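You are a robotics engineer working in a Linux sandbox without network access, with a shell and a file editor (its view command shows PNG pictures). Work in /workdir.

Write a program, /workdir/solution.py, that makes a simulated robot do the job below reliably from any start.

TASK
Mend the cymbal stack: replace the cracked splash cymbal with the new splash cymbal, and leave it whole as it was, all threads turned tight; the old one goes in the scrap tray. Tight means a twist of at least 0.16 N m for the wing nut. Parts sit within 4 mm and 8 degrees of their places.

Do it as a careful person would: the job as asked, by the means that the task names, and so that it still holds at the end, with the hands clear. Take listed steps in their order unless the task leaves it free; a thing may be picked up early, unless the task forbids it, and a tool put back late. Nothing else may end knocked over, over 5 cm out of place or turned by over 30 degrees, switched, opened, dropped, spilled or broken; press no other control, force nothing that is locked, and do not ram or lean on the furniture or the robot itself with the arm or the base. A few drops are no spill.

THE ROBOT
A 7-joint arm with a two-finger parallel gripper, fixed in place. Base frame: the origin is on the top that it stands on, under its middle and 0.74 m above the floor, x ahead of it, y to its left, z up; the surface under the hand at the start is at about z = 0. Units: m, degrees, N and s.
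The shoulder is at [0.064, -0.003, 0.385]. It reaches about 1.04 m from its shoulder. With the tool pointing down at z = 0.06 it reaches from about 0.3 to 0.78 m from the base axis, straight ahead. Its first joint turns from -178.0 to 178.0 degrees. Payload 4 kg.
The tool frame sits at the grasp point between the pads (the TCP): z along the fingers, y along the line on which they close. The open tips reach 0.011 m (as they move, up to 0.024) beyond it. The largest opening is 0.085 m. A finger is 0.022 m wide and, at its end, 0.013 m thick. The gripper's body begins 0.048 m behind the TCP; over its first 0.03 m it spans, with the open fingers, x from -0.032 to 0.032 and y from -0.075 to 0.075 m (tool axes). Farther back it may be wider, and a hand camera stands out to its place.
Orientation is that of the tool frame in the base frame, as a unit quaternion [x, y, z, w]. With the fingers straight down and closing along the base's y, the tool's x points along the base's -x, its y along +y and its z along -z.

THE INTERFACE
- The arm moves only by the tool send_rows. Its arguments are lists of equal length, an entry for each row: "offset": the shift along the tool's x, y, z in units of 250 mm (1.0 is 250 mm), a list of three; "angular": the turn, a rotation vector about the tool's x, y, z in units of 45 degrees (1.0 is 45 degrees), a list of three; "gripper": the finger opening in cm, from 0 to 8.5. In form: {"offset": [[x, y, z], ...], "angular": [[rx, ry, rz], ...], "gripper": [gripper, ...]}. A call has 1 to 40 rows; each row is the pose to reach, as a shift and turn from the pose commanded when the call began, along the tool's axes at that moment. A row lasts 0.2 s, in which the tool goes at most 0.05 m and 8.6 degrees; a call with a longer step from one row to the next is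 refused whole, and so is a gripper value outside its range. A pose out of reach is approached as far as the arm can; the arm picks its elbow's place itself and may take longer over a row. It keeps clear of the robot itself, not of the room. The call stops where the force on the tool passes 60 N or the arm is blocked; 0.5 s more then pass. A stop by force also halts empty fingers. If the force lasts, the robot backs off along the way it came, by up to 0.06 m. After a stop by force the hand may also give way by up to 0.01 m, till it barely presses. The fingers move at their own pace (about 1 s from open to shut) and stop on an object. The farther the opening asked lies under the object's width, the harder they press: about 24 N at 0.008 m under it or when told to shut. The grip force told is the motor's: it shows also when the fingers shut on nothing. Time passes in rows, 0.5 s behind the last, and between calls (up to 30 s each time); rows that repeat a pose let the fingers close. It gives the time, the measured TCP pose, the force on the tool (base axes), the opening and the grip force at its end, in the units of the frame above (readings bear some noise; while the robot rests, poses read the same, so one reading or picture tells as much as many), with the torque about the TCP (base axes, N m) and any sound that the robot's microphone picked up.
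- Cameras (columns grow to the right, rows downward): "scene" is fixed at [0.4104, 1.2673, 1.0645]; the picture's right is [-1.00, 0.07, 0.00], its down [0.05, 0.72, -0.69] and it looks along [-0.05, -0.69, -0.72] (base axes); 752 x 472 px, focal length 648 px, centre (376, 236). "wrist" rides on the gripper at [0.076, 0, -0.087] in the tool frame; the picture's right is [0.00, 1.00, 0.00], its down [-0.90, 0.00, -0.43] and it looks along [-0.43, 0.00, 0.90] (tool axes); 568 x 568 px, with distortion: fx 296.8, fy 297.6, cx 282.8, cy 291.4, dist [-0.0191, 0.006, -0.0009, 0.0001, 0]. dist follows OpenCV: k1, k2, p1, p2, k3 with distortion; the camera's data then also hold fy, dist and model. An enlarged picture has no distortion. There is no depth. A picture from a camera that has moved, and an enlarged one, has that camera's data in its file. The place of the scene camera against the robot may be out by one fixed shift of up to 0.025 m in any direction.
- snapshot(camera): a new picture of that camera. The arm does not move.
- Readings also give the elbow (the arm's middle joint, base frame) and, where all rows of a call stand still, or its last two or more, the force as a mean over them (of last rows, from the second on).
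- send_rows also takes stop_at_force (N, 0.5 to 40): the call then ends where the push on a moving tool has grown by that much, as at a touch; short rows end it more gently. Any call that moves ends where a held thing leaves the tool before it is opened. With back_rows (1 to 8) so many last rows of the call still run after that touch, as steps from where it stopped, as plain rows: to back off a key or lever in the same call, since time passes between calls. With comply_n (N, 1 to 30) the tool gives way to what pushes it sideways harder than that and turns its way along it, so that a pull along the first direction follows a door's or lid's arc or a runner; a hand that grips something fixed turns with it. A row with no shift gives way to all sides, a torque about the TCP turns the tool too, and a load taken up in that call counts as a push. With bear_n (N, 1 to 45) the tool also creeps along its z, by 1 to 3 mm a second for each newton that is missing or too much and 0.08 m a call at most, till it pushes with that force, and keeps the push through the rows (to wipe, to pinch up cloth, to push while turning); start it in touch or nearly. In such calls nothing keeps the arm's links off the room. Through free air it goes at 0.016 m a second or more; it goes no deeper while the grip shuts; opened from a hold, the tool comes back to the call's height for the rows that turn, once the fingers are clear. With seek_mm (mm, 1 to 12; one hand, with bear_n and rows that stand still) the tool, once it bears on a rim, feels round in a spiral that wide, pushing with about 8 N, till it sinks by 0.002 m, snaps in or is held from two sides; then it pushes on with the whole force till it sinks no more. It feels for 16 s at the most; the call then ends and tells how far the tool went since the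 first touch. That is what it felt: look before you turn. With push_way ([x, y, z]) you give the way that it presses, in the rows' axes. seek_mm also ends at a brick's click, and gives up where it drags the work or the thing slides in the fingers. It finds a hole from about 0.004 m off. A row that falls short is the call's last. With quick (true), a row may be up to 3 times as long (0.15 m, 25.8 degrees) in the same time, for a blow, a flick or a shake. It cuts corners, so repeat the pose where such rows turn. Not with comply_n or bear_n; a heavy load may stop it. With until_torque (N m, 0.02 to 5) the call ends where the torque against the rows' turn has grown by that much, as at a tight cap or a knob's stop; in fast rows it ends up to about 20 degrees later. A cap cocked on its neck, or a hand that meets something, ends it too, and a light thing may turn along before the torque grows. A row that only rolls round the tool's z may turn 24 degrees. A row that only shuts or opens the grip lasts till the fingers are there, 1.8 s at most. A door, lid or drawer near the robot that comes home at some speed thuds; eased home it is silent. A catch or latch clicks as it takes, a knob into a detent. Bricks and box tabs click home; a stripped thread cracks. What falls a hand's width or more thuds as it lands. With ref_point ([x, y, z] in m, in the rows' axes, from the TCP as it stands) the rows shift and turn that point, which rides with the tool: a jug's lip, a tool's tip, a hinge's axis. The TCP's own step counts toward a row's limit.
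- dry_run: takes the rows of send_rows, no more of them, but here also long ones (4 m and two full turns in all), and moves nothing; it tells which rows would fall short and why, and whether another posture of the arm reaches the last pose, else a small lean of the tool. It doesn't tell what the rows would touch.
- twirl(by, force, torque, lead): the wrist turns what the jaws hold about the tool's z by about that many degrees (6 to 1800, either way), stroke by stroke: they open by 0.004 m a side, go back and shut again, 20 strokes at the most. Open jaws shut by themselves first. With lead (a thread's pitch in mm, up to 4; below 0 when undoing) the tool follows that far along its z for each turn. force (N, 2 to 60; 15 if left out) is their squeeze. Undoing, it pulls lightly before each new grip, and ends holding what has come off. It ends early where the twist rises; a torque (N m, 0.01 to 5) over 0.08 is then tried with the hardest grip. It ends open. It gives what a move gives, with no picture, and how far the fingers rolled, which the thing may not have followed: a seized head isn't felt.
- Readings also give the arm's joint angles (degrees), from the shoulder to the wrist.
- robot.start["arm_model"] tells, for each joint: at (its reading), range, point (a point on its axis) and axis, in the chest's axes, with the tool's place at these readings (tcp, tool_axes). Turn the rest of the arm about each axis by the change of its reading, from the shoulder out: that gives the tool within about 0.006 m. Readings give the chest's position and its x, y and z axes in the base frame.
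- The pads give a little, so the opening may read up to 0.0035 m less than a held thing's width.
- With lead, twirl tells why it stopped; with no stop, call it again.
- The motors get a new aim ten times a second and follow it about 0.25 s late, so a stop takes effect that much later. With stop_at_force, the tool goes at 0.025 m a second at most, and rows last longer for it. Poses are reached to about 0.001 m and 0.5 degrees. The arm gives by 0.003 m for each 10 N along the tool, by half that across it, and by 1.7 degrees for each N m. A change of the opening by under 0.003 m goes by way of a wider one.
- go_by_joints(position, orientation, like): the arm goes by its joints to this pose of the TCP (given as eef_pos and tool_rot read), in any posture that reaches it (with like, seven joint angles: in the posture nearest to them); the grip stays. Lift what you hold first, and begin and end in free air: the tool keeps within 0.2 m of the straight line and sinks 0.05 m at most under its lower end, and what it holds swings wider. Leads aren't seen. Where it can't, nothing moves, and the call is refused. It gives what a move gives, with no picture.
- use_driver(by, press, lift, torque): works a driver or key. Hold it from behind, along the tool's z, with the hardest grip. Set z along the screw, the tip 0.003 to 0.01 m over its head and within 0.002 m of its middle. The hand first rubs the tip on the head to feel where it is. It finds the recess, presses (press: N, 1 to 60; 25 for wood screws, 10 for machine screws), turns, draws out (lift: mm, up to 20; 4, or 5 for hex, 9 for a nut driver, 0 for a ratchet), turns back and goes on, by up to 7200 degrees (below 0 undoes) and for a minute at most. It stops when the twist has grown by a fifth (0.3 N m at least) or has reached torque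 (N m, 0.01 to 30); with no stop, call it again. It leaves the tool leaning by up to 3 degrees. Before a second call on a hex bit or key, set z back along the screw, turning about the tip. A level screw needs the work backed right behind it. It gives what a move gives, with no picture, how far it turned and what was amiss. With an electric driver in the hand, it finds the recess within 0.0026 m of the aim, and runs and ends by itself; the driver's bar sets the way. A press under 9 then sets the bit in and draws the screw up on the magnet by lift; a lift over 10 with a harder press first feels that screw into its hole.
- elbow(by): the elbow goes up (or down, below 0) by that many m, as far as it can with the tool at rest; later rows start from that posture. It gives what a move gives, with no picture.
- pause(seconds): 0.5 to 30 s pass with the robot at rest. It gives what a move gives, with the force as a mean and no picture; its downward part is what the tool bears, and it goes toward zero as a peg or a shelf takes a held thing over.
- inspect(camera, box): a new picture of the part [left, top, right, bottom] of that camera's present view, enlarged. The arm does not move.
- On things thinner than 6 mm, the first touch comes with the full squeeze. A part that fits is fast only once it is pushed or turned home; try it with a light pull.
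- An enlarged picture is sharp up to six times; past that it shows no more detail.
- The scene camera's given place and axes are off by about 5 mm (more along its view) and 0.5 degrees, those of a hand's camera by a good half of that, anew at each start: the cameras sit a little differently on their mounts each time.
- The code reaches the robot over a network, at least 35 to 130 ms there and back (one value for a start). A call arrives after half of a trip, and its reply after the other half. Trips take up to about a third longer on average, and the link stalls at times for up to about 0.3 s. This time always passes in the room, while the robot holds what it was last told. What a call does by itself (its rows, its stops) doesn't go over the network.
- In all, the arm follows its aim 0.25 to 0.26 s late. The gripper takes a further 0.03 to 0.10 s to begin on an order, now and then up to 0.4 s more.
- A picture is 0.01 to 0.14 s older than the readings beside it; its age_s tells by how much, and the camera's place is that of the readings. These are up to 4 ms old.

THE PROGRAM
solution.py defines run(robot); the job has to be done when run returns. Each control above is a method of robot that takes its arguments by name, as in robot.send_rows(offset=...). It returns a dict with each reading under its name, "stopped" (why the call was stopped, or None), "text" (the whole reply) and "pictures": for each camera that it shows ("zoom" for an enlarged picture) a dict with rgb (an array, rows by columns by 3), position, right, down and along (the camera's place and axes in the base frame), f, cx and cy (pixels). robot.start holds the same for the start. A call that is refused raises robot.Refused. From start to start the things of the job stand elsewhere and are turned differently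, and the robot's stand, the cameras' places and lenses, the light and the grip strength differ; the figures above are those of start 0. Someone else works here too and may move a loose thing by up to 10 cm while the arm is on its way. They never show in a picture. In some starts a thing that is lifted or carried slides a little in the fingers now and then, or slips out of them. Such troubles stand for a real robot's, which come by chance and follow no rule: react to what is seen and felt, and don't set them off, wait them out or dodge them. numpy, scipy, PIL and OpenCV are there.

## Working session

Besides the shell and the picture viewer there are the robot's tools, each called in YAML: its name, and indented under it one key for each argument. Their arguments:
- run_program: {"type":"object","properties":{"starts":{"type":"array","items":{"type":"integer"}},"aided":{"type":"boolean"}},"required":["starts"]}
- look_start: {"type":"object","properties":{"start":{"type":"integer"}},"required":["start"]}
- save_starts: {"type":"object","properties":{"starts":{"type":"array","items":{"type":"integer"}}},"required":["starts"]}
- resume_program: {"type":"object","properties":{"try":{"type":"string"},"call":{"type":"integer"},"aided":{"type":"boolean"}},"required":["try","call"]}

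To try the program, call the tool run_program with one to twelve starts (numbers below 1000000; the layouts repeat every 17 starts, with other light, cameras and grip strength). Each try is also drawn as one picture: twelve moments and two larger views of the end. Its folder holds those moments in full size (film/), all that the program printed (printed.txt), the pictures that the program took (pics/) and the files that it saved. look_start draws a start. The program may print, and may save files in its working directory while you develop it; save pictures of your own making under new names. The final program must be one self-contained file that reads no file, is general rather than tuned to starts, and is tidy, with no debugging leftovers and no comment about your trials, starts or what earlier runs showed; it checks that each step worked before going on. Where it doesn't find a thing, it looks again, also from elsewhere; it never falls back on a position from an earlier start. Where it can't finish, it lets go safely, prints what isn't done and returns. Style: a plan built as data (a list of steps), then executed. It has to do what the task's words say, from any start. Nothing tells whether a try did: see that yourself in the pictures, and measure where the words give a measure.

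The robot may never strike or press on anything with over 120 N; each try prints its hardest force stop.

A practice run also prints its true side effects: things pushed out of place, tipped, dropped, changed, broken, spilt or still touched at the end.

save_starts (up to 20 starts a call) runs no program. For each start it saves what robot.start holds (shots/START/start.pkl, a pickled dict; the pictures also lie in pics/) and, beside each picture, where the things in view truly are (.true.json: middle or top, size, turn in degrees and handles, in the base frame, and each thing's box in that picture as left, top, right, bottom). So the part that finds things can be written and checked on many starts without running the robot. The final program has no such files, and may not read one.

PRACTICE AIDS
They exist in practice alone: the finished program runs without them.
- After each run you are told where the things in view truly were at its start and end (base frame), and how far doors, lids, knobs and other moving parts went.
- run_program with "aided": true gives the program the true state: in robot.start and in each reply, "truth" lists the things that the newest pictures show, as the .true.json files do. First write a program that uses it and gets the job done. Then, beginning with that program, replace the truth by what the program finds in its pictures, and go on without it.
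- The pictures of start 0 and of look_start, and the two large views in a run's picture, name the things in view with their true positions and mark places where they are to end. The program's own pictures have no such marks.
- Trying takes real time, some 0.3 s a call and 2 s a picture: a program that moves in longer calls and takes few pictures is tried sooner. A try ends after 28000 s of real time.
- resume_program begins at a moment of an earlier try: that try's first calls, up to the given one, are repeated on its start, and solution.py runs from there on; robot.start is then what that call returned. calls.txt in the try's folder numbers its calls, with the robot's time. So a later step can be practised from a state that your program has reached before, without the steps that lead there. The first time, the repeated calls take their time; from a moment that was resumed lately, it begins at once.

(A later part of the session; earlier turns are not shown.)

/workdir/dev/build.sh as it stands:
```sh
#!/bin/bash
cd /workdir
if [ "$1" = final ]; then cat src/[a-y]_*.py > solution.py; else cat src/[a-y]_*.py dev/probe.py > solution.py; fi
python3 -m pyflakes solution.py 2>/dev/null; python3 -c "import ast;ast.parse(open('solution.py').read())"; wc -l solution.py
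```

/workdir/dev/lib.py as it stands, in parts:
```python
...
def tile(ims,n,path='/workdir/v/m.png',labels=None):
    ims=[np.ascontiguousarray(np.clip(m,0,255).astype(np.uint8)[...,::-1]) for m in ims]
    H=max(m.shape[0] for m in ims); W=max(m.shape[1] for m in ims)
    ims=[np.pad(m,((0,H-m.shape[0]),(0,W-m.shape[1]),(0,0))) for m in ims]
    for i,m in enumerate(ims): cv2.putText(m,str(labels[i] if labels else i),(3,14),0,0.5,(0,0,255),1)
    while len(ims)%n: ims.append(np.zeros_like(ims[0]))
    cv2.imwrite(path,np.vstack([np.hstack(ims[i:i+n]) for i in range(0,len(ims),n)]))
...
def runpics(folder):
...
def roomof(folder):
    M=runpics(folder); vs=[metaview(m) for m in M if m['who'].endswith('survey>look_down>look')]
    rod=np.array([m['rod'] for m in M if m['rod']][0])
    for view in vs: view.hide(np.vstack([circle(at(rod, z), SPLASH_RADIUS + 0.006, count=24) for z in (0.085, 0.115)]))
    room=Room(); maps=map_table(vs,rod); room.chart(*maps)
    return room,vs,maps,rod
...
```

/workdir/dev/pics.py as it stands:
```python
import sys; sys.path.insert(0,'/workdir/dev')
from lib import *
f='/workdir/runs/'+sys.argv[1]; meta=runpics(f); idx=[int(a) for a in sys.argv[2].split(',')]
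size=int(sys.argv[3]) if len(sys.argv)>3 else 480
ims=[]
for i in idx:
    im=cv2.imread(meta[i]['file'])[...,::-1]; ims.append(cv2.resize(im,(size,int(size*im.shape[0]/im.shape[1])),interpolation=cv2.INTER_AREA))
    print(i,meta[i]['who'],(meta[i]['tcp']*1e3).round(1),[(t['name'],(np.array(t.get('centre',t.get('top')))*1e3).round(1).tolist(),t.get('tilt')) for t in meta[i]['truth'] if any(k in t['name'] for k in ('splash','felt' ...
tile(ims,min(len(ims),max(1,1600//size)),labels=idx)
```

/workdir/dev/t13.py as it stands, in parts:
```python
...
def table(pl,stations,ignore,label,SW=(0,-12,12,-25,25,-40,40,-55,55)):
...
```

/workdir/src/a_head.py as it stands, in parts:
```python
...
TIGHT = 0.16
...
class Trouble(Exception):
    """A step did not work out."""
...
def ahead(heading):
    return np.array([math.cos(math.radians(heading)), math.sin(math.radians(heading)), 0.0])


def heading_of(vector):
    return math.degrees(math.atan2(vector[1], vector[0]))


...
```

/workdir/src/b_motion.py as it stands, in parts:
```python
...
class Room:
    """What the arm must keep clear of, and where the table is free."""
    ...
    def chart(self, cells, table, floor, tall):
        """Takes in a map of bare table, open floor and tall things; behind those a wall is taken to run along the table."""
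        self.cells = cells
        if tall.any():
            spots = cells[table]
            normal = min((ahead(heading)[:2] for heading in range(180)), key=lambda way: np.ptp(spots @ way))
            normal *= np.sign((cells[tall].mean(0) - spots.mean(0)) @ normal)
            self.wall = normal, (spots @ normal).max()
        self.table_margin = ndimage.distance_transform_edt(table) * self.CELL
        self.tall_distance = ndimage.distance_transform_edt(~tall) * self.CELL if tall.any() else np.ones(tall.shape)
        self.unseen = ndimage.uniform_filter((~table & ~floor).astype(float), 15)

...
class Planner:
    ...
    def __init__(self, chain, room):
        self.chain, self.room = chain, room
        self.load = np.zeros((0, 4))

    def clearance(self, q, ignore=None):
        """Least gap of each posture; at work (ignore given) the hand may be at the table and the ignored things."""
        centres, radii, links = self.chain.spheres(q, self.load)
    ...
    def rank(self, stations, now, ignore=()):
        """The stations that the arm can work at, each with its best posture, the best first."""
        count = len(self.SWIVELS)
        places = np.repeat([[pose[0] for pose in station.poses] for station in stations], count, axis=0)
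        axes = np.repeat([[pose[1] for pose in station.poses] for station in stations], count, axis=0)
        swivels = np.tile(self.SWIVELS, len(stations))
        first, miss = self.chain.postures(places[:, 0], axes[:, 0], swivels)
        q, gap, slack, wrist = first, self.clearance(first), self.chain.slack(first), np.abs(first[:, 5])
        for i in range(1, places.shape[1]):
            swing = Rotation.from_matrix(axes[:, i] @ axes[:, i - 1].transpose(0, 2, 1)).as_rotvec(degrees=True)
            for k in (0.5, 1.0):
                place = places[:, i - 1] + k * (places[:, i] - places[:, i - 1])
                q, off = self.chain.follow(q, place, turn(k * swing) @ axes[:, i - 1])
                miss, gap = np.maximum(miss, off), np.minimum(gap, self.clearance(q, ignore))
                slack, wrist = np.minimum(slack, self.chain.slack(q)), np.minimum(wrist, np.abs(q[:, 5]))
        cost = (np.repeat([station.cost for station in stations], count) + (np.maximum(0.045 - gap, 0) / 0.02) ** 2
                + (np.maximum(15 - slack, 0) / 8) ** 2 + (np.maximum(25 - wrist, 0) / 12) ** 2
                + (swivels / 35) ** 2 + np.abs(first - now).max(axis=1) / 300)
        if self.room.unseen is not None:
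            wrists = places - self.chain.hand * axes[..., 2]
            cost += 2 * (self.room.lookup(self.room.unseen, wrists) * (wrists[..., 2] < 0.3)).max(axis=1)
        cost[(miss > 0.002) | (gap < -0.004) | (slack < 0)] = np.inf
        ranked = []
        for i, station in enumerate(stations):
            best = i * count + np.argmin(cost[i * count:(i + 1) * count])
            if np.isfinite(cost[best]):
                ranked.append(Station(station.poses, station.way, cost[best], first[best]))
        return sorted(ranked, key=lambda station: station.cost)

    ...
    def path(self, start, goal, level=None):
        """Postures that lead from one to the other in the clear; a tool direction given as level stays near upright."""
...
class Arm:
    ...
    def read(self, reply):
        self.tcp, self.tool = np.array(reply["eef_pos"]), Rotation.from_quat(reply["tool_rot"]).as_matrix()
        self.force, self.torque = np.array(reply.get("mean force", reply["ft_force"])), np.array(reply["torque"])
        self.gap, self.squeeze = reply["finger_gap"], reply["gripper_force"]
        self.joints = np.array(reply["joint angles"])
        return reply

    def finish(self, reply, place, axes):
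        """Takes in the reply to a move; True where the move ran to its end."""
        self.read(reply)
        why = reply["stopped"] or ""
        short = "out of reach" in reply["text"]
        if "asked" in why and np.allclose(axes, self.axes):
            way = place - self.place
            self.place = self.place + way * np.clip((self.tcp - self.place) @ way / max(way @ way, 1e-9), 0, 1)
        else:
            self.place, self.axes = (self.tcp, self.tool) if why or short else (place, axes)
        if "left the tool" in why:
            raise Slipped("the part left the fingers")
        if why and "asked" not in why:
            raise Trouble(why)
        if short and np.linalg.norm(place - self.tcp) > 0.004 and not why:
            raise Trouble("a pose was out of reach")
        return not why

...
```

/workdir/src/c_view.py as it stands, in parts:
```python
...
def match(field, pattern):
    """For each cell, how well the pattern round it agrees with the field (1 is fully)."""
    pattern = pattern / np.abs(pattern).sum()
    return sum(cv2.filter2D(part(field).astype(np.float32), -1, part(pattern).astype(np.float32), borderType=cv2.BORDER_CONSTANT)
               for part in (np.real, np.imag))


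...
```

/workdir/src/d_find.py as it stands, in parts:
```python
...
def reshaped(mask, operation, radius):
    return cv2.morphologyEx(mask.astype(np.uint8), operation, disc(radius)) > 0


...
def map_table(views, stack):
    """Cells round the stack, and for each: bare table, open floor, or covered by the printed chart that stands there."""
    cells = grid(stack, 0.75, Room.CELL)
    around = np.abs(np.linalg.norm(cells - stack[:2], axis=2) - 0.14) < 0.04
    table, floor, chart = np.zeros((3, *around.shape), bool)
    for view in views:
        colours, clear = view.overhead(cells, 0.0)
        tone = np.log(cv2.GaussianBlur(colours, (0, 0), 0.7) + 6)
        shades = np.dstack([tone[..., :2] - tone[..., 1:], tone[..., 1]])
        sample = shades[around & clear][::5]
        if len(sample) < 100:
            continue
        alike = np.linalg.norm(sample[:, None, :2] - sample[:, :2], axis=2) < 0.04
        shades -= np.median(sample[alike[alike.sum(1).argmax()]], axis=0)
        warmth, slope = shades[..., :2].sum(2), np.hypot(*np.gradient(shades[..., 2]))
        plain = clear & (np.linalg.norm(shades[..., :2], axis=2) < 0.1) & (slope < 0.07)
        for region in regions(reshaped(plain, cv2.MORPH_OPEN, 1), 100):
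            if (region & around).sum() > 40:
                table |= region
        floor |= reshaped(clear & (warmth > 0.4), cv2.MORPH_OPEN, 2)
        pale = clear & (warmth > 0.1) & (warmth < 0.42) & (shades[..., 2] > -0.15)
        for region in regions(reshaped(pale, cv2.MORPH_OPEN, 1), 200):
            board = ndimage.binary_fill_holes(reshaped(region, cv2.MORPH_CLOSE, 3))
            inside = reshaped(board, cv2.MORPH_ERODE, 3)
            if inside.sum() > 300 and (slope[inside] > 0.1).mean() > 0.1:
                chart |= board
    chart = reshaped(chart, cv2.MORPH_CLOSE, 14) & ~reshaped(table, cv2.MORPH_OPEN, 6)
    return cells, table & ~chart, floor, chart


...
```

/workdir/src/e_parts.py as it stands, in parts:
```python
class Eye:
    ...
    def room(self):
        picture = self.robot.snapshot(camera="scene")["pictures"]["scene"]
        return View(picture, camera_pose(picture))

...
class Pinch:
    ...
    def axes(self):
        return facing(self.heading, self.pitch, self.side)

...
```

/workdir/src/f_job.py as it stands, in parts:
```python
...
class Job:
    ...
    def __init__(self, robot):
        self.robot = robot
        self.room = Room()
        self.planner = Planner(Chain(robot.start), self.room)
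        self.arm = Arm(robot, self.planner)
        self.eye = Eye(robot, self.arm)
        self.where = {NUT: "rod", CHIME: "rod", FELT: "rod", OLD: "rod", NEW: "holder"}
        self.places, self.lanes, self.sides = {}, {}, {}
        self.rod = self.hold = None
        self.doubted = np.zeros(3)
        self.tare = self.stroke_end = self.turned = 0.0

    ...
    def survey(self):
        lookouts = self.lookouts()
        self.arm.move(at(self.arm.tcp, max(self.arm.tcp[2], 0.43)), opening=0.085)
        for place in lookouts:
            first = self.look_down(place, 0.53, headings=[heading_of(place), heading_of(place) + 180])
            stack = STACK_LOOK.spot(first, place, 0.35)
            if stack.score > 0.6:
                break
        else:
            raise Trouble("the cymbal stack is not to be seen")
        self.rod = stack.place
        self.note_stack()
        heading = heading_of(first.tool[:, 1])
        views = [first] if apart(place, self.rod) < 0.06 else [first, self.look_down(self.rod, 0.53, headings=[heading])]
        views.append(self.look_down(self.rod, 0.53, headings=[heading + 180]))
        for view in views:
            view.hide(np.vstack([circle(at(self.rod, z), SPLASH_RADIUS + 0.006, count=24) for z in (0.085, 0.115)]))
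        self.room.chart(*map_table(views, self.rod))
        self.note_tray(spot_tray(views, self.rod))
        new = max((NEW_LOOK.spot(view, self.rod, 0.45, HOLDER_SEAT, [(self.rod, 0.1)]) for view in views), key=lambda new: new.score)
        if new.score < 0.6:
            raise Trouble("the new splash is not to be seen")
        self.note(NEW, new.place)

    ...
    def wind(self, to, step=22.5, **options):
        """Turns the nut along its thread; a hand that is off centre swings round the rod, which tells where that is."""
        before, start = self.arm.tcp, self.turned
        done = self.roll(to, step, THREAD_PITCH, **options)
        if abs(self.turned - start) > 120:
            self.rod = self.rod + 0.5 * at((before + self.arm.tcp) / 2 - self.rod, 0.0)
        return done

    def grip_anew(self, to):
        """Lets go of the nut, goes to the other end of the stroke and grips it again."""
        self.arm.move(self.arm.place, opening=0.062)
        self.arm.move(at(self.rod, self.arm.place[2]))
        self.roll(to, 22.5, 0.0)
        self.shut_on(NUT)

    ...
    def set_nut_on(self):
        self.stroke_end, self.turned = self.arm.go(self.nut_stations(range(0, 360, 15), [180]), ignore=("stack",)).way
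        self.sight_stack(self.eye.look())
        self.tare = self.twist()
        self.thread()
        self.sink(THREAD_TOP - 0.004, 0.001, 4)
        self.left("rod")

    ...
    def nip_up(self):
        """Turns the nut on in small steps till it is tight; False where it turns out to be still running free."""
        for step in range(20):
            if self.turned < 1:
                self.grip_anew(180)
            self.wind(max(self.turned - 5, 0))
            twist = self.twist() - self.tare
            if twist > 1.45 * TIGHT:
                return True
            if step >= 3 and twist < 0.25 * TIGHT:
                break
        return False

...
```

View /workdir/v/m.png

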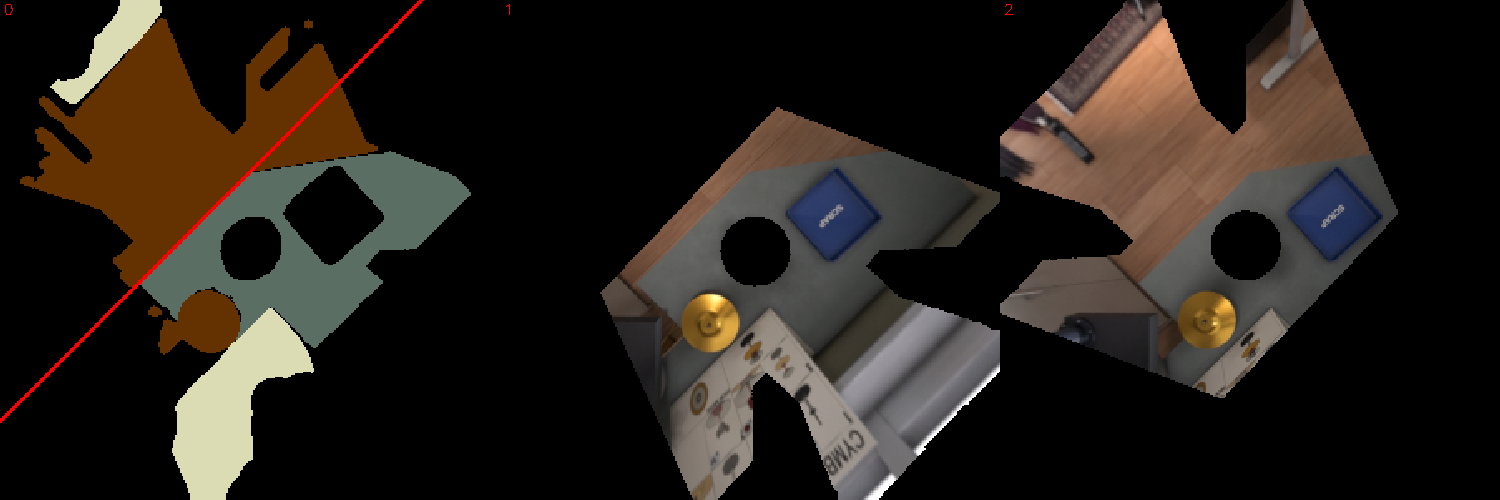

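```bash
cd /workdir && python3 - <<'E'
def edit(p,pairs):
    s=open(p).read()
    for a,b in pairs:
        assert s.count(a)==1,(s.count(a),a)
        s=s.replace(a,b)
    open(p,'w').write(s)
edit('src/d_find.py',[('''    chart = reshaped(chart, cv2.MORPH_CLOSE, 14) & ~reshaped(table, cv2.MORPH_OPEN, 6)
''','''    chart = ndimage.binary_propagation(chart & reshaped(table, cv2.MORPH_DILATE, 6), mask=chart)
    chart = reshaped(chart, cv2.MORPH_CLOSE, 14) & ~reshaped(table, cv2.MORPH_OPEN, 6)
''')])
edit('src/b_motion.py',[('''        """Takes in a map of bare table, open floor and tall things; behind those a wall is taken to run along the table."""
        self.cells = cells
        if tall.any():
            spots = cells[table]
            normal = min((ahead(heading)[:2] for heading in range(180)), key=lambda way: np.ptp(spots @ way))
            normal *= np.sign((cells[tall].mean(0) - spots.mean(0)) @ normal)
            self.wall = normal, (spots @ normal).max()
''','''        """Takes in a map of bare table, open floor and tall things; away from the floor, a wall is taken to run along the table."""
        spots = cells[table]
        normal = min((ahead(heading)[:2] for heading in range(180)), key=lambda way: np.ptp(spots @ way))
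        beyond = np.sign((cells - spots.mean(0)) @ normal)
        normal *= 1 if beyond[tall].sum() >= beyond[floor].sum() else -1
        self.cells, self.wall = cells, (normal, (spots @ normal).max())
'''),
('''        self.load = np.zeros((0, 4))

    def clearance''','''        self.load = np.zeros((0, 4))
        self.bumps = []

    def clearance'''),
('''        if self.room.unseen is not None:
            wrists = places - self.chain.hand * axes[..., 2]
''','''        wrists = places - self.chain.hand * axes[..., 2]
        for bump in self.bumps:
            cost += 30 * np.exp(-(np.linalg.norm(wrists - bump, axis=2).min(axis=1) / 0.15) ** 2)
        if self.room.unseen is not None:
'''),
('''        if why and "asked" not in why:
            raise Trouble(why)
''','''        if why and "asked" not in why:
            self.planner.bumps.append(self.tcp - self.planner.chain.hand * self.tool[:, 2])
            raise Trouble(why)
''')])
edit('src/f_job.py',[('''        self.room.chart(*map_table(views, self.rod))
''','''        cells, table, floor, chart = map_table(views, self.rod)
        if table.sum() * Room.CELL ** 2 < 0.08:
            raise Trouble("the table is not to be made out")
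        self.room.chart(cells, table, floor, chart)
''')])
E
cat > dev/t30.py <<'E'
import sys; sys.path.insert(0,'/workdir/dev')
from lib import *
ims=[];lab=[]
for f in sorted(glob.glob('/workdir/runs/'+sys.argv[1])):
    room,vs,(cells,table,floor,chart),rod=roomof(f)
    yaw=[t for m in runpics(f) for t in m['truth'] if t['name']=='cymbal stand'][0]['yaw']
    n,o=room.wall; b=np.sign((cells-cells[table].mean(0))@n)
    print(f[-11:],int(f.split('start')[1])%17,round((heading_of(n)-yaw-90+180)%360-180),round(o-rod[:2]@n,3),'area %.2f'%(table.sum()*25e-6),'chart',int(b[chart].sum()),'floor',int(b[floor].sum()))
    im=np.zeros((*table.shape,3)); im[table]=(90,110,100); im[floor]=(100,50,0); im[chart]=(220,220,180); im[np.abs(cells@n-o)<0.004]=(255,0,0)
    ims.append(cv2.resize(im,(230,230),interpolation=cv2.INTER_AREA)[::-1]); lab.append(f.split('start')[1])
tile(ims,7,labels=lab)
E
python3 dev/t30.py '02[123]_*'
```

```text
021_start17 0 0 0.354 area 0.26 chart 5854 floor -15294
021_start18 1 0 0.346 area 0.26 chart 6708 floor -15483
021_start19 2 -1 0.35 area 0.24 chart 6779 floor -15178
021_start21 4 -1 0.35 area 0.25 chart 7359 floor -15182
021_start23 6 0 0.354 area 0.26 chart 5461 floor -15308
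021_start24 7 0 0.361 area 0.26 chart 5974 floor -15593
021_start25 8 0 0.35 area 0.24 chart 7711 floor -15945
021_start26 9 -1 0.356 area 0.23 chart 7791 floor -16099
021_start27 10 0 0.36 area 0.22 chart 5696 floor -17200
021_start28 11 0 0.361 area 0.25 chart 7274 floor -16886
021_start30 13 0 0.35 area 0.25 chart 6262 floor -15042
021_start31 14 0 0.35 area 0.23 chart 6926 floor -15149
022_start32 15 0 0.357 area 0.24 chart 7669 floor -16447
022_start33 16 0 0.354 area 0.25 chart 6562 floor -16491
022_start37 3 0 0.354 area 0.25 chart 6235 floor -13914
023_start34 0 0 0.35 area 0.24 chart 4548 floor -15110
023_start35 1 0 0.354 area 0.26 chart 6792 floor -15400
023_start36 2 0 0.354 area 0.25 chart 7783 floor -16172
023_start38 4 0 0.357 area 0.27 chart 7229 floor -15854
023_start39 5 0 0.35 area 0.26 chart 6053 floor -15904
023_start40 6 0 0.368 area 0.27 chart 5637 floor -15969
023_start41 7 -1 0.35 area 0.25 chart 6219 floor -15656
023_start44 10 0 0.35 area 0.21 chart 5854 floor -17766
023_start46 12 0 0.354 area 0.27 chart 6960 floor -16746
023_start47 13 0 0.354 area 0.25 chart 6182 floor -15139
023_start48 14 0 0.354 area 0.24 chart 7007 floor -14447
023_start49 15 0 0.35 area 0.25 chart 7232 floor -15865
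```

View /workdir/v/m.png

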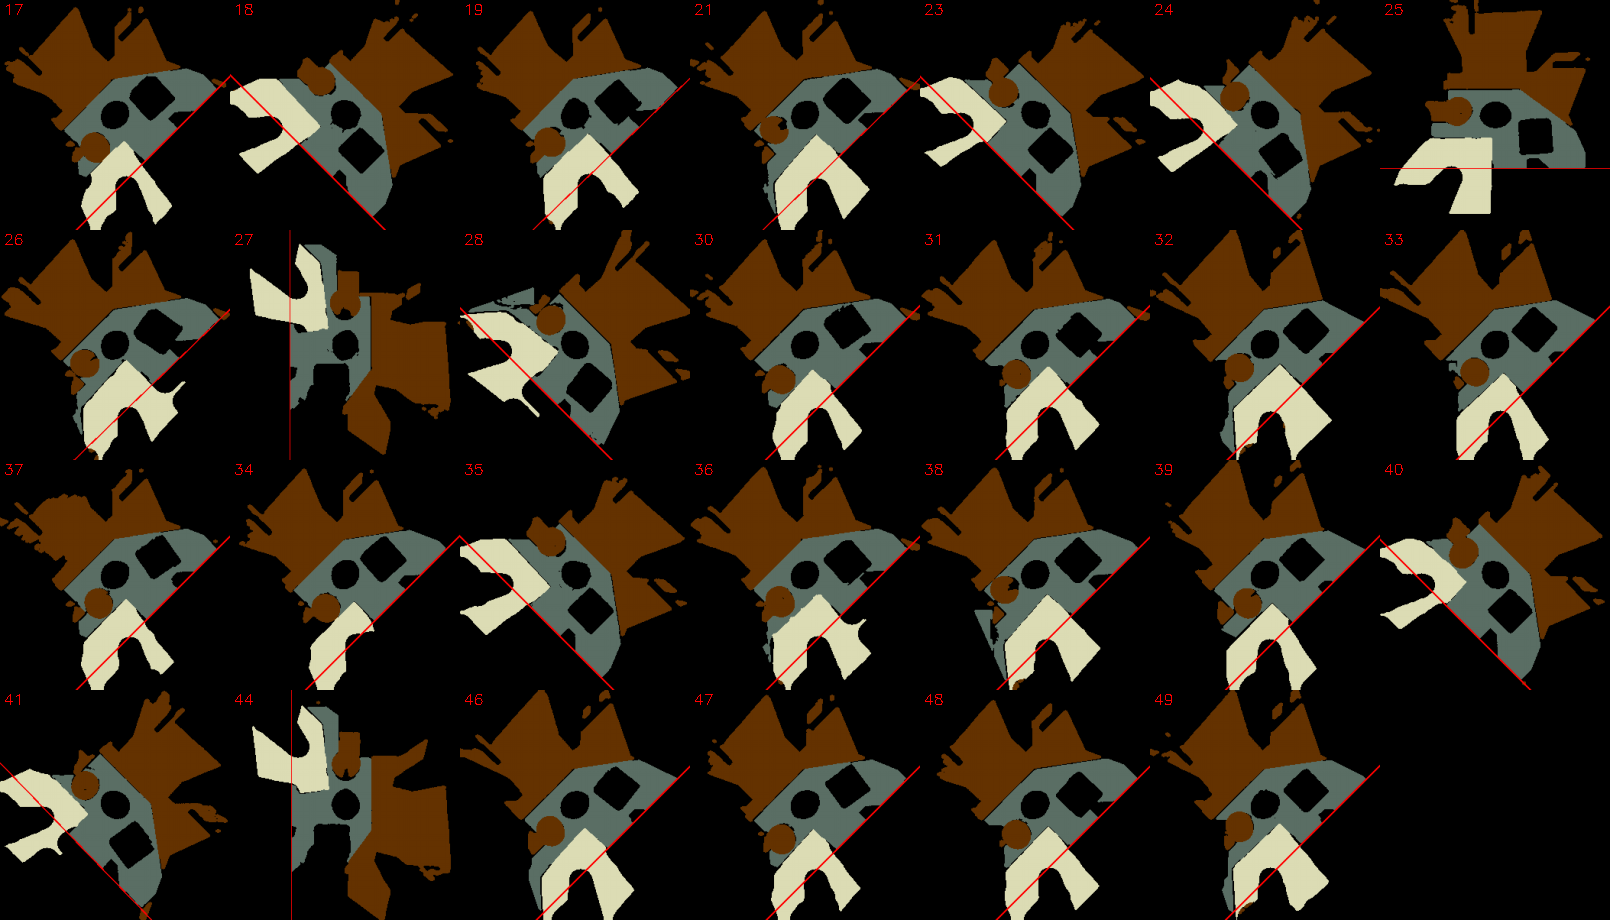

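```bash
cd /workdir && cat > dev/sum.py <<'E'
import sys,glob,re,collections
import numpy as np
for f in sorted(glob.glob('/workdir/runs/'+sys.argv[1])):
    try: L=open(f+'/trace.txt').read().split('\n')
    except Exception: print(f,'no trace'); continue
    out=[]; probes=0; seats=0; tw=[]; fmax=(0,''); extra=collections.Counter(); tare=[]; strokes=0; zend=0
    def flush():
        global probes,seats
        if probes or seats: out.append(f'p{probes}s{seats}')
        probes=seats=0
    for l in L:
        if l.startswith('   sight'):
            m=re.search(r'sight (.*) (\[.*\]|None)',l); 
            if m.group(1)[-5:]!='chime' or not probes or 1: out.append(m.group(1).split()[-1][:2]+m.group(2).replace(' ',''))
        elif 'TROUBLE' in l: flush(); out.append('!'+l[13:50].strip("',)"))
        elif 'Traceback' in l or 'REFUSED' in l: out.append(l[:90])
        m=re.match(r'(\d+) (\d+) (\S+) \[(.*?)\] h\S+ F\[(.*?)\] T(\S+) g(\S+)(.*)',l)
        if not m: continue
        who=m.group(3); F=np.array(eval(m.group(5))); 
        if np.hypot(*F[:2])>fmax[0]: fmax=(np.hypot(*F[:2]),m.group(1)+who.split('>')[1])
        if 'thread>lift' in who: probes+=1
        if re.search(r'seat>shift',who): seats+=1
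        if 'leave_rim' in who or 'stack>grip' in who or 'start_thread' in who: flush()
        if 'nip_up>twist' in who: tw.append(float(m.group(6))); zend=eval(m.group(4))[2]
        if 'set_nut_on>twist' in who: tare.append(float(m.group(6)))
        for x in m.group(8).split('|'):
            if re.search('leant|heard|sound|thud|crack\\b|click|hardest|left the',x) and 'PIC' not in x: extra[re.sub(r'\d+','#',x.strip())[:45]]+=1
    print(f[-11:],' '.join(out),f'| tw {np.mean(tw[-4:])-np.mean(tare):.2f} z{zend}' if tw else '',f'lat {fmax[0]:.0f}@{fmax[1]}',dict(extra) or '')
E
python3 dev/sum.py '02[23]_*'
```

```text
022_start32 !no clear way for the arm !no clear way for the arm !no clear way for the arm !no clear way for the arm !no clear way for the arm !no clear way for the arm !no clear way for the arm !no clear way for the arm !no clear way for the arm !no clear way for the arm  lat 5@86unscrew 
022_start33 !the stand is no longer where it was sp[-0.4,-0.4,0.0] p1s0 fe[0.3,0.3,-0.8] p2s6 !the middle felt does not seat fe[0.2,0.0,-0.2] p0s1 ch[0.2,-0.1,1.5] ch[-0.3,0.1,-0.5] p9s3 nu[-0.1,0.3,-0.4] p3s0 | tw 0.25 z160.6 lat 4@383tighten 
022_start37 sp[-0.6,0.5,0.0] fe[0.4,0.0,-0.9] ch[0.5,0.3,2.3] ch[-0.1,0.2,0.3] p0s4 nu[0.3,-0.1,-0.4] | tw 0.23 z161.1 lat 6@292tighten 
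023_start34 !stopped in row 2: the arm was blocked !stopped in row 3: the arm was blocked !stopped in row 4: the arm was blocked !stopped in row 4: the arm was blocked !stopped in row 4: the arm was blocked  lat 4@26unscrew {'the forearm leant on something, up to # N': 12, 'hardest press of base, trunk or arm so far: #': 16, 'q[#, #, -#, #, -#, #, #] dq# hardest press of': 2, 'q[#, #, -#, #, -#, #, #] dq# the forearm lean': 2}
023_start35 sp[-0.2,0.6,0.0] fe[0.6,0.1,-0.6] ch[-0.4,0.7,1.1] ch[-0.6,0.0,0.6] nu[0.0,0.1,-0.3] | tw 0.23 z161.7 lat 4@40unscrew 
023_start36 sp[-1.2,-0.4,0.0] fe[0.6,0.1,-0.9] ch[-0.2,-0.5,1.7] ch[-0.0,-0.0,0.2] nu[0.4,0.1,-0.5] | tw 0.27 z161.1 lat 4@299tighten 
023_start38 sp[0.6,0.8,0.0] fe[0.0,0.4,-0.9] ch[1.1,-0.0,2.1] ch[0.0,-0.0,0.1] nu[-0.4,0.3,-0.3] p1s0 | tw 0.24 z160.3 lat 7@292tighten 
023_start39 sp[-1.9,-0.1,0.0] p0s2 fe[0.0,0.0,0.0] ch[-1.4,-0.7,1.4] ch[-0.2,-0.1,0.5] p0s1 nu[0.5,0.1,0.3] | tw 0.25 z161.2 lat 5@31unscrew 
023_start40 sp[-0.7,0.4,0.0] fe[-0.1,0.1,-0.0] ch[-0.8,0.6,1.8] ch[-0.1,-0.0,0.1] nu[-0.0,0.1,-0.8] | tw 0.26 z161.9 lat 6@70unscrew 
023_start41 sp[1.0,0.7,0.0] fe[1.2,0.0,-0.0] ch[0.5,0.6,1.6] ch[-0.2,0.0,0.4] nu[0.2,0.0,-0.5] | tw 0.45 z161.6 lat 4@293tighten 
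023_start44 sp[-2.1,-0.6,0.0] fe[-0.2,0.1,0.0] ch[0.7,-0.5,1.6] ch[-0.0,-0.0,0.2] nu[-0.4,0.1,0.1] | tw 0.28 z162.0 lat 5@272start_thread 
023_start46 sp[0.1,-0.8,0.0] fe[-0.2,-0.1,-0.1] ch[-0.4,-0.7,1.7] ch[-0.4,-0.1,0.9] nu[0.1,-0.2,-0.1] | tw 0.35 z161.5 lat 6@27unscrew 
023_start47 sp[-1.2,-0.7,0.0] fe[-0.8,-0.1,0.8] ch[0.3,-0.5,3.1] ch[0.0,-0.2,-0.0] p0s1 nu[0.0,-0.1,-0.3] | tw 0.30 z160.5 lat 5@26unscrew 
023_start48 !the new splash may no longer be where sp[0.5,-0.7,0.0] fe[-0.1,0.0,-0.0] ch[-1.7,0.0,3.3] ch[-0.0,0.5,0.1] nu[0.2,-0.0,-0.6] | tw 0.34 z162.4 lat 5@329tighten 
023_start49 !the new splash may no longer be where sp[-0.4,-0.7,0.0] fe[-0.2,-0.0,0.2] p0s1 !the part left the fingers ch[1.4,-0.7,0.4] ch[-0.0,0.0,0.1] nu[-0.2,0.0,-0.1] | tw 0.30 z162.8 lat 7@320tighten {'stopped in row #: the held thing left the too': 1}
```

```bash
cd /workdir && for s in 41 46 48; do grep -E "tighten" runs/023_start$s/trace.txt | sed -E 's/attempt>//; s/, /,/g' | cut -c1-230 | grep -v "grip_anew" | awk '/twist/{printf "%s ", $7; next} {print ""; printf "%s", $0}' | tail -7; echo; done; grep -E "confirm" -A1 runs/023_start4[89]/trace.txt | grep -B1 TROUBLE | cut -c1-250
```

```text
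363 683 tighten>wind>roll [353.2,-325.4,161.7] h-82 F[0.7,0.6,0.2] T-0.15 g20.3/40 stopped in row 3: the torque grew by the amount asked; the commanded pose is now the measured one
364 684 tighten>nip_up>wind>roll [353.2,-325.3,161.7] h-86 F[0.1,-0.7,0.3] T0.22 g20.3/41 T0.21 T0.15 T0.15 T0.12 
369 690 tighten>nip_up>wind>roll [353.2,-325.4,161.7] h-91 F[0.8,-0.5,-1.0] T0.31 g20.3/41 T0.25 T0.21 T0.22 T0.19 
374 695 tighten>nip_up>wind>roll [353.3,-325.3,161.6] h-96 F[0.1,-1.2,1.2] T0.25 g20.3/41 T0.22 T0.23 T0.19 T0.23 
379 701 tighten>nip_up>wind>roll [353.5,-325.2,161.6] h-100 F[0.3,-1.1,-0.4] T0.59 g20.7/41 T0.52 T0.46 T0.36 T0.42 
384 707 tighten>back_off>grip>move [353.1,-325.3,162.2] h-101 F[0.0,-0.2,0.1] T0.02 g62.0/0 
385 708 tighten>back_off>shift>move [353.8,-326.4,242.5] h-101 F[-0.8,-0.4,0.1] T0.03 g62.0/0 
344 627 tighten>nip_up>wind>roll [396.0,353.7,161.4] h-10 F[0.7,1.7,2.8] T0.21 g20.3/35 T0.21 T0.18 T0.13 T0.08 
349 632 tighten>nip_up>wind>roll [396.0,353.6,161.4] h-14 F[0.8,3.3,2.7] T0.23 g20.3/34 T0.17 T0.3 T0.2 T0.21 
354 636 tighten>nip_up>wind>roll [395.9,353.6,161.4] h-20 F[1.0,1.8,2.8] T0.3 g20.3/34 T0.22 T0.19 T0.21 T0.2 
359 642 tighten>nip_up>wind>roll [395.9,353.5,161.4] h-24 F[1.4,3.8,2.5] T0.3 g20.3/34 T0.23 T0.25 T0.19 T0.13 
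364 646 tighten>nip_up>wind>roll [395.4,352.9,161.5] h-29 F[-0.1,0.3,3.2] T0.36 g21.2/34 T0.42 T0.31 T0.35 T0.31 
369 652 tighten>back_off>grip>move [396.1,353.1,160.7] h-30 F[-0.1,0.1,0.2] T0.0 g62.0/0 
370 654 tighten>back_off>shift>move [394.7,353.4,241.7] h-30 F[0.4,0.0,-0.1] T-0.01 g62.0/0 
359 655 tighten>nip_up>wind>roll [325.3,353.6,162.4] h55 F[-0.1,-3.0,0.4] T0.14 g20.5/37 T0.13 T0.13 T0.13 T0.14 
364 660 tighten>nip_up>wind>roll [325.3,353.6,162.4] h50 F[-0.2,0.8,2.7] T0.2 g20.5/37 T0.25 T0.15 T0.12 T0.17 
369 665 tighten>nip_up>wind>roll [325.3,353.7,162.4] h46 F[0.8,0.7,-0.2] T0.24 g20.5/37 T0.17 T0.13 T0.11 T0.18 
374 670 tighten>nip_up>wind>roll [325.3,353.7,162.4] h40 F[0.8,-0.9,0.3] T0.23 g20.5/37 T0.17 T0.27 T0.21 T0.2 
379 675 tighten>nip_up>wind>roll [325.2,353.8,162.4] h36 F[-0.2,0.7,0.8] T0.4 g20.5/37 T0.37 T0.37 T0.34 T0.26 
384 680 tighten>back_off>grip>move [325.4,353.6,162.2] h35 F[-0.1,0.1,-0.1] T-0.01 g61.5/0 
385 682 tighten>back_off>shift>move [325.3,354.5,241.9] h35 F[0.4,-0.1,-0.4] T0.0 g61.5/0 
runs/023_start48/trace.txt:172 336 attempt>take_dish>confirm>look [154.0, 276.9, 114.7] h125 F[0.5, -0.5, -0.6] T0.05 g21.7/0 PIC15 new[218, 183, 74]/0 felt[476, 329, 6]/0 chime[412, 507, 10]/0 felt[413, 506, 8]/0 nut[525, 253, 12]/0 cracked[623, 412
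runs/023_start48/trace.txt-   TROUBLE ('the new splash may no longer be where it was',)
--
runs/023_start49/trace.txt:169 342 attempt>take_dish>confirm>look [146.9, 280.2, 114.6] h127 F[-0.3, -0.4, 0.0] T-0.03 g21.7/0 PIC15 new[213, 187, 74]/0 felt[510, 243, 6]/0 chime[432, 495, 10]/0 felt[433, 494, 8]/0 nut[586, 194, 12]/0 cracked[630, 39
runs/023_start49/trace.txt-   TROUBLE ('the new splash may no longer be where it was',)
```

```bash
cd /workdir && python3 - <<'E'
import glob,re,numpy as np
for f in sorted(glob.glob('runs/02[123]_*')):
    T=[];tw=[]
    for l in open(f+'/trace.txt'):
        m=re.match(r'(\d+) (\d+) (\S+) \[(.*?)\] h\S+ F\[(.*?)\] T(\S+) g',l)
        if m and ('grip_anew>roll' in m.group(3) or 'grip_anew>move' in m.group(3) or 'regrip' in m.group(3)): T.append(float(m.group(6)))
        if m and 'set_nut_on>twist' in m.group(3): tw.append(float(m.group(6)))
    if T: print(f[-7:],len(T),'%.3f %.3f'%(np.mean(T),np.std(T)),tw,end=' | ')
E
python3 dev/pics.py 023_start48 15 600 >/dev/null; cp v/m.png v/a.png;  python3 dev/pics.py 023_start49 15,16,17 520 > /dev/null
```

```text
start17 16 0.014 0.021 [] | start18 12 0.007 0.012 [] | start21 24 0.003 0.021 [] | start23 27 -0.000 0.023 [] | start24 26 -0.008 0.020 [] | start25 17 0.001 0.018 [] | start26 12 -0.002 0.020 [] | start27 23 0.004 0.024 [] | start28 25 -0.004 0.019 [] | start30 12 0.001 0.021 [] | start31 27 0.003 0.016 [] | start32 36 0.001 0.020 [] | start33 72 -0.001 0.020 [-0.03, 0.01, -0.01, -0.02] | start37 72 0.000 0.019 [0.02, 0.0, -0.02, -0.02] | start34 36 -0.000 0.022 [] | start35 72 -0.003 0.020 [0.0, 0.0, -0.02, 0.03] | start36 72 0.001 0.017 [-0.02, 0.02, 0.01, 0.0] | start38 72 -0.001 0.021 [-0.03, 0.0, 0.0, -0.03] | start39 72 -0.000 0.020 [0.0, -0.02, 0.01, -0.03] | start40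 72 0.000 0.021 [-0.01, -0.01, -0.01, 0.03] | start41 72 0.004 0.021 [-0.02, -0.02, 0.03, -0.03] | start44 72 0.003 0.020 [-0.02, 0.01, 0.03, -0.02] | start46 72 -0.000 0.024 [0.05, -0.01, 0.0, -0.04] | start47 72 0.001 0.020 [0.0, -0.01, 0.0, 0.0] | start48 72 -0.002 0.018 [0.02, -0.01, -0.01, -0.03] | start49 72 0.001 0.020 [-0.01, -0.01, 0.01, -0.05] | 
```

View /workdir/v/m.png

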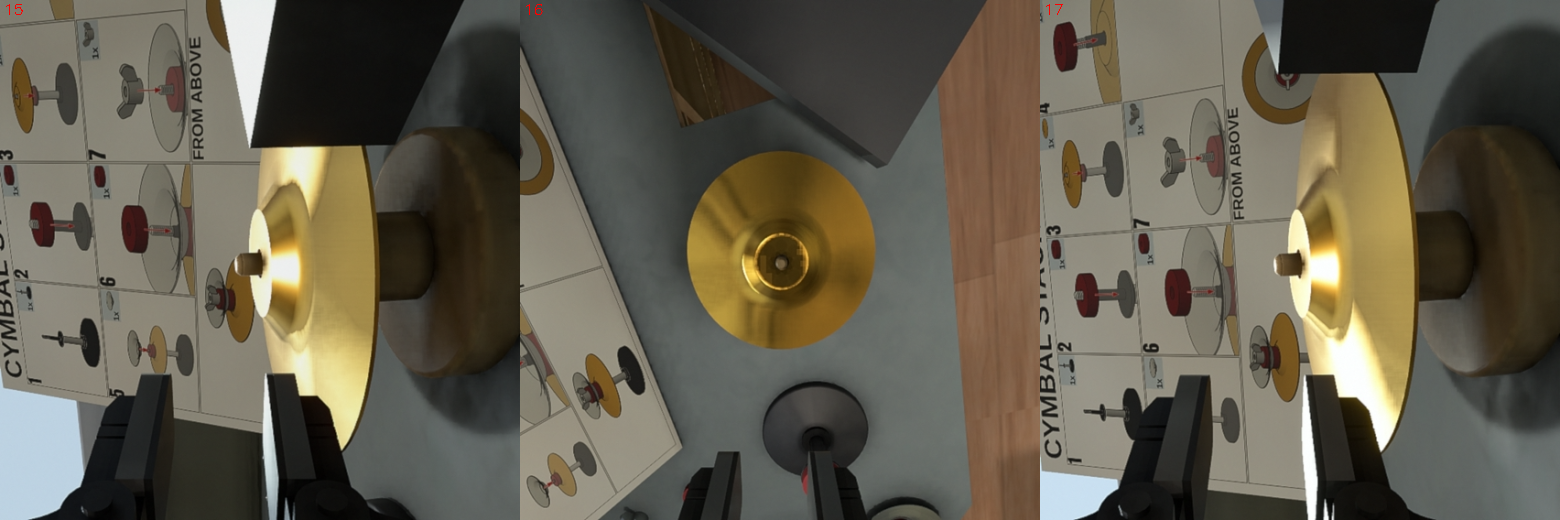

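```bash
cd /workdir && cat > dev/ed.py <<'E'
def edit(p,*pairs):
    p='/workdir/src/'+p; s=open(p).read()
    for a,b in zip(pairs[::2],pairs[1::2]):
        assert s.count(a)==1,(s.count(a),a)
        s=s.replace(a,b)
    open(p,'w').write(s)
def between(p,a,b,new):
    p='/workdir/src/'+p; s=open(p).read()
    i=s.index(a); j=s.index(b,i); open(p,'w').write(s[:i]+new+s[j:])
E
python3 - <<'E'
import sys; sys.path.insert(0,'dev')
from ed import *
edit('f_job.py','self.tare = self.stroke_end','self.stroke_end','        self.tare = self.twist()\n','',
'''        for step in range(20):
            if self.turned < 1:
                self.grip_anew(180)
            self.wind(max(self.turned - 5, 0))
            twist = self.twist() - self.tare
            if twist > 1.45 * TIGHT:
                return True
            if step >= 3 and twist < 0.25 * TIGHT:
''','''        for step in range(25):
            if self.turned < 1:
                self.grip_anew(180)
            self.wind(max(self.turned - 4, 0))
            twist = self.twist()
            if twist > 1.35 * TIGHT:
                return True
            if step >= 4 and twist < 0.25 * TIGHT:
''')
E
sed -i 's/np.mean(tw\[-4:\])-np.mean(tare)/np.mean(tw[-4:])/' dev/sum.py; dev/build.sh
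```

```text
1662 solution.py
```

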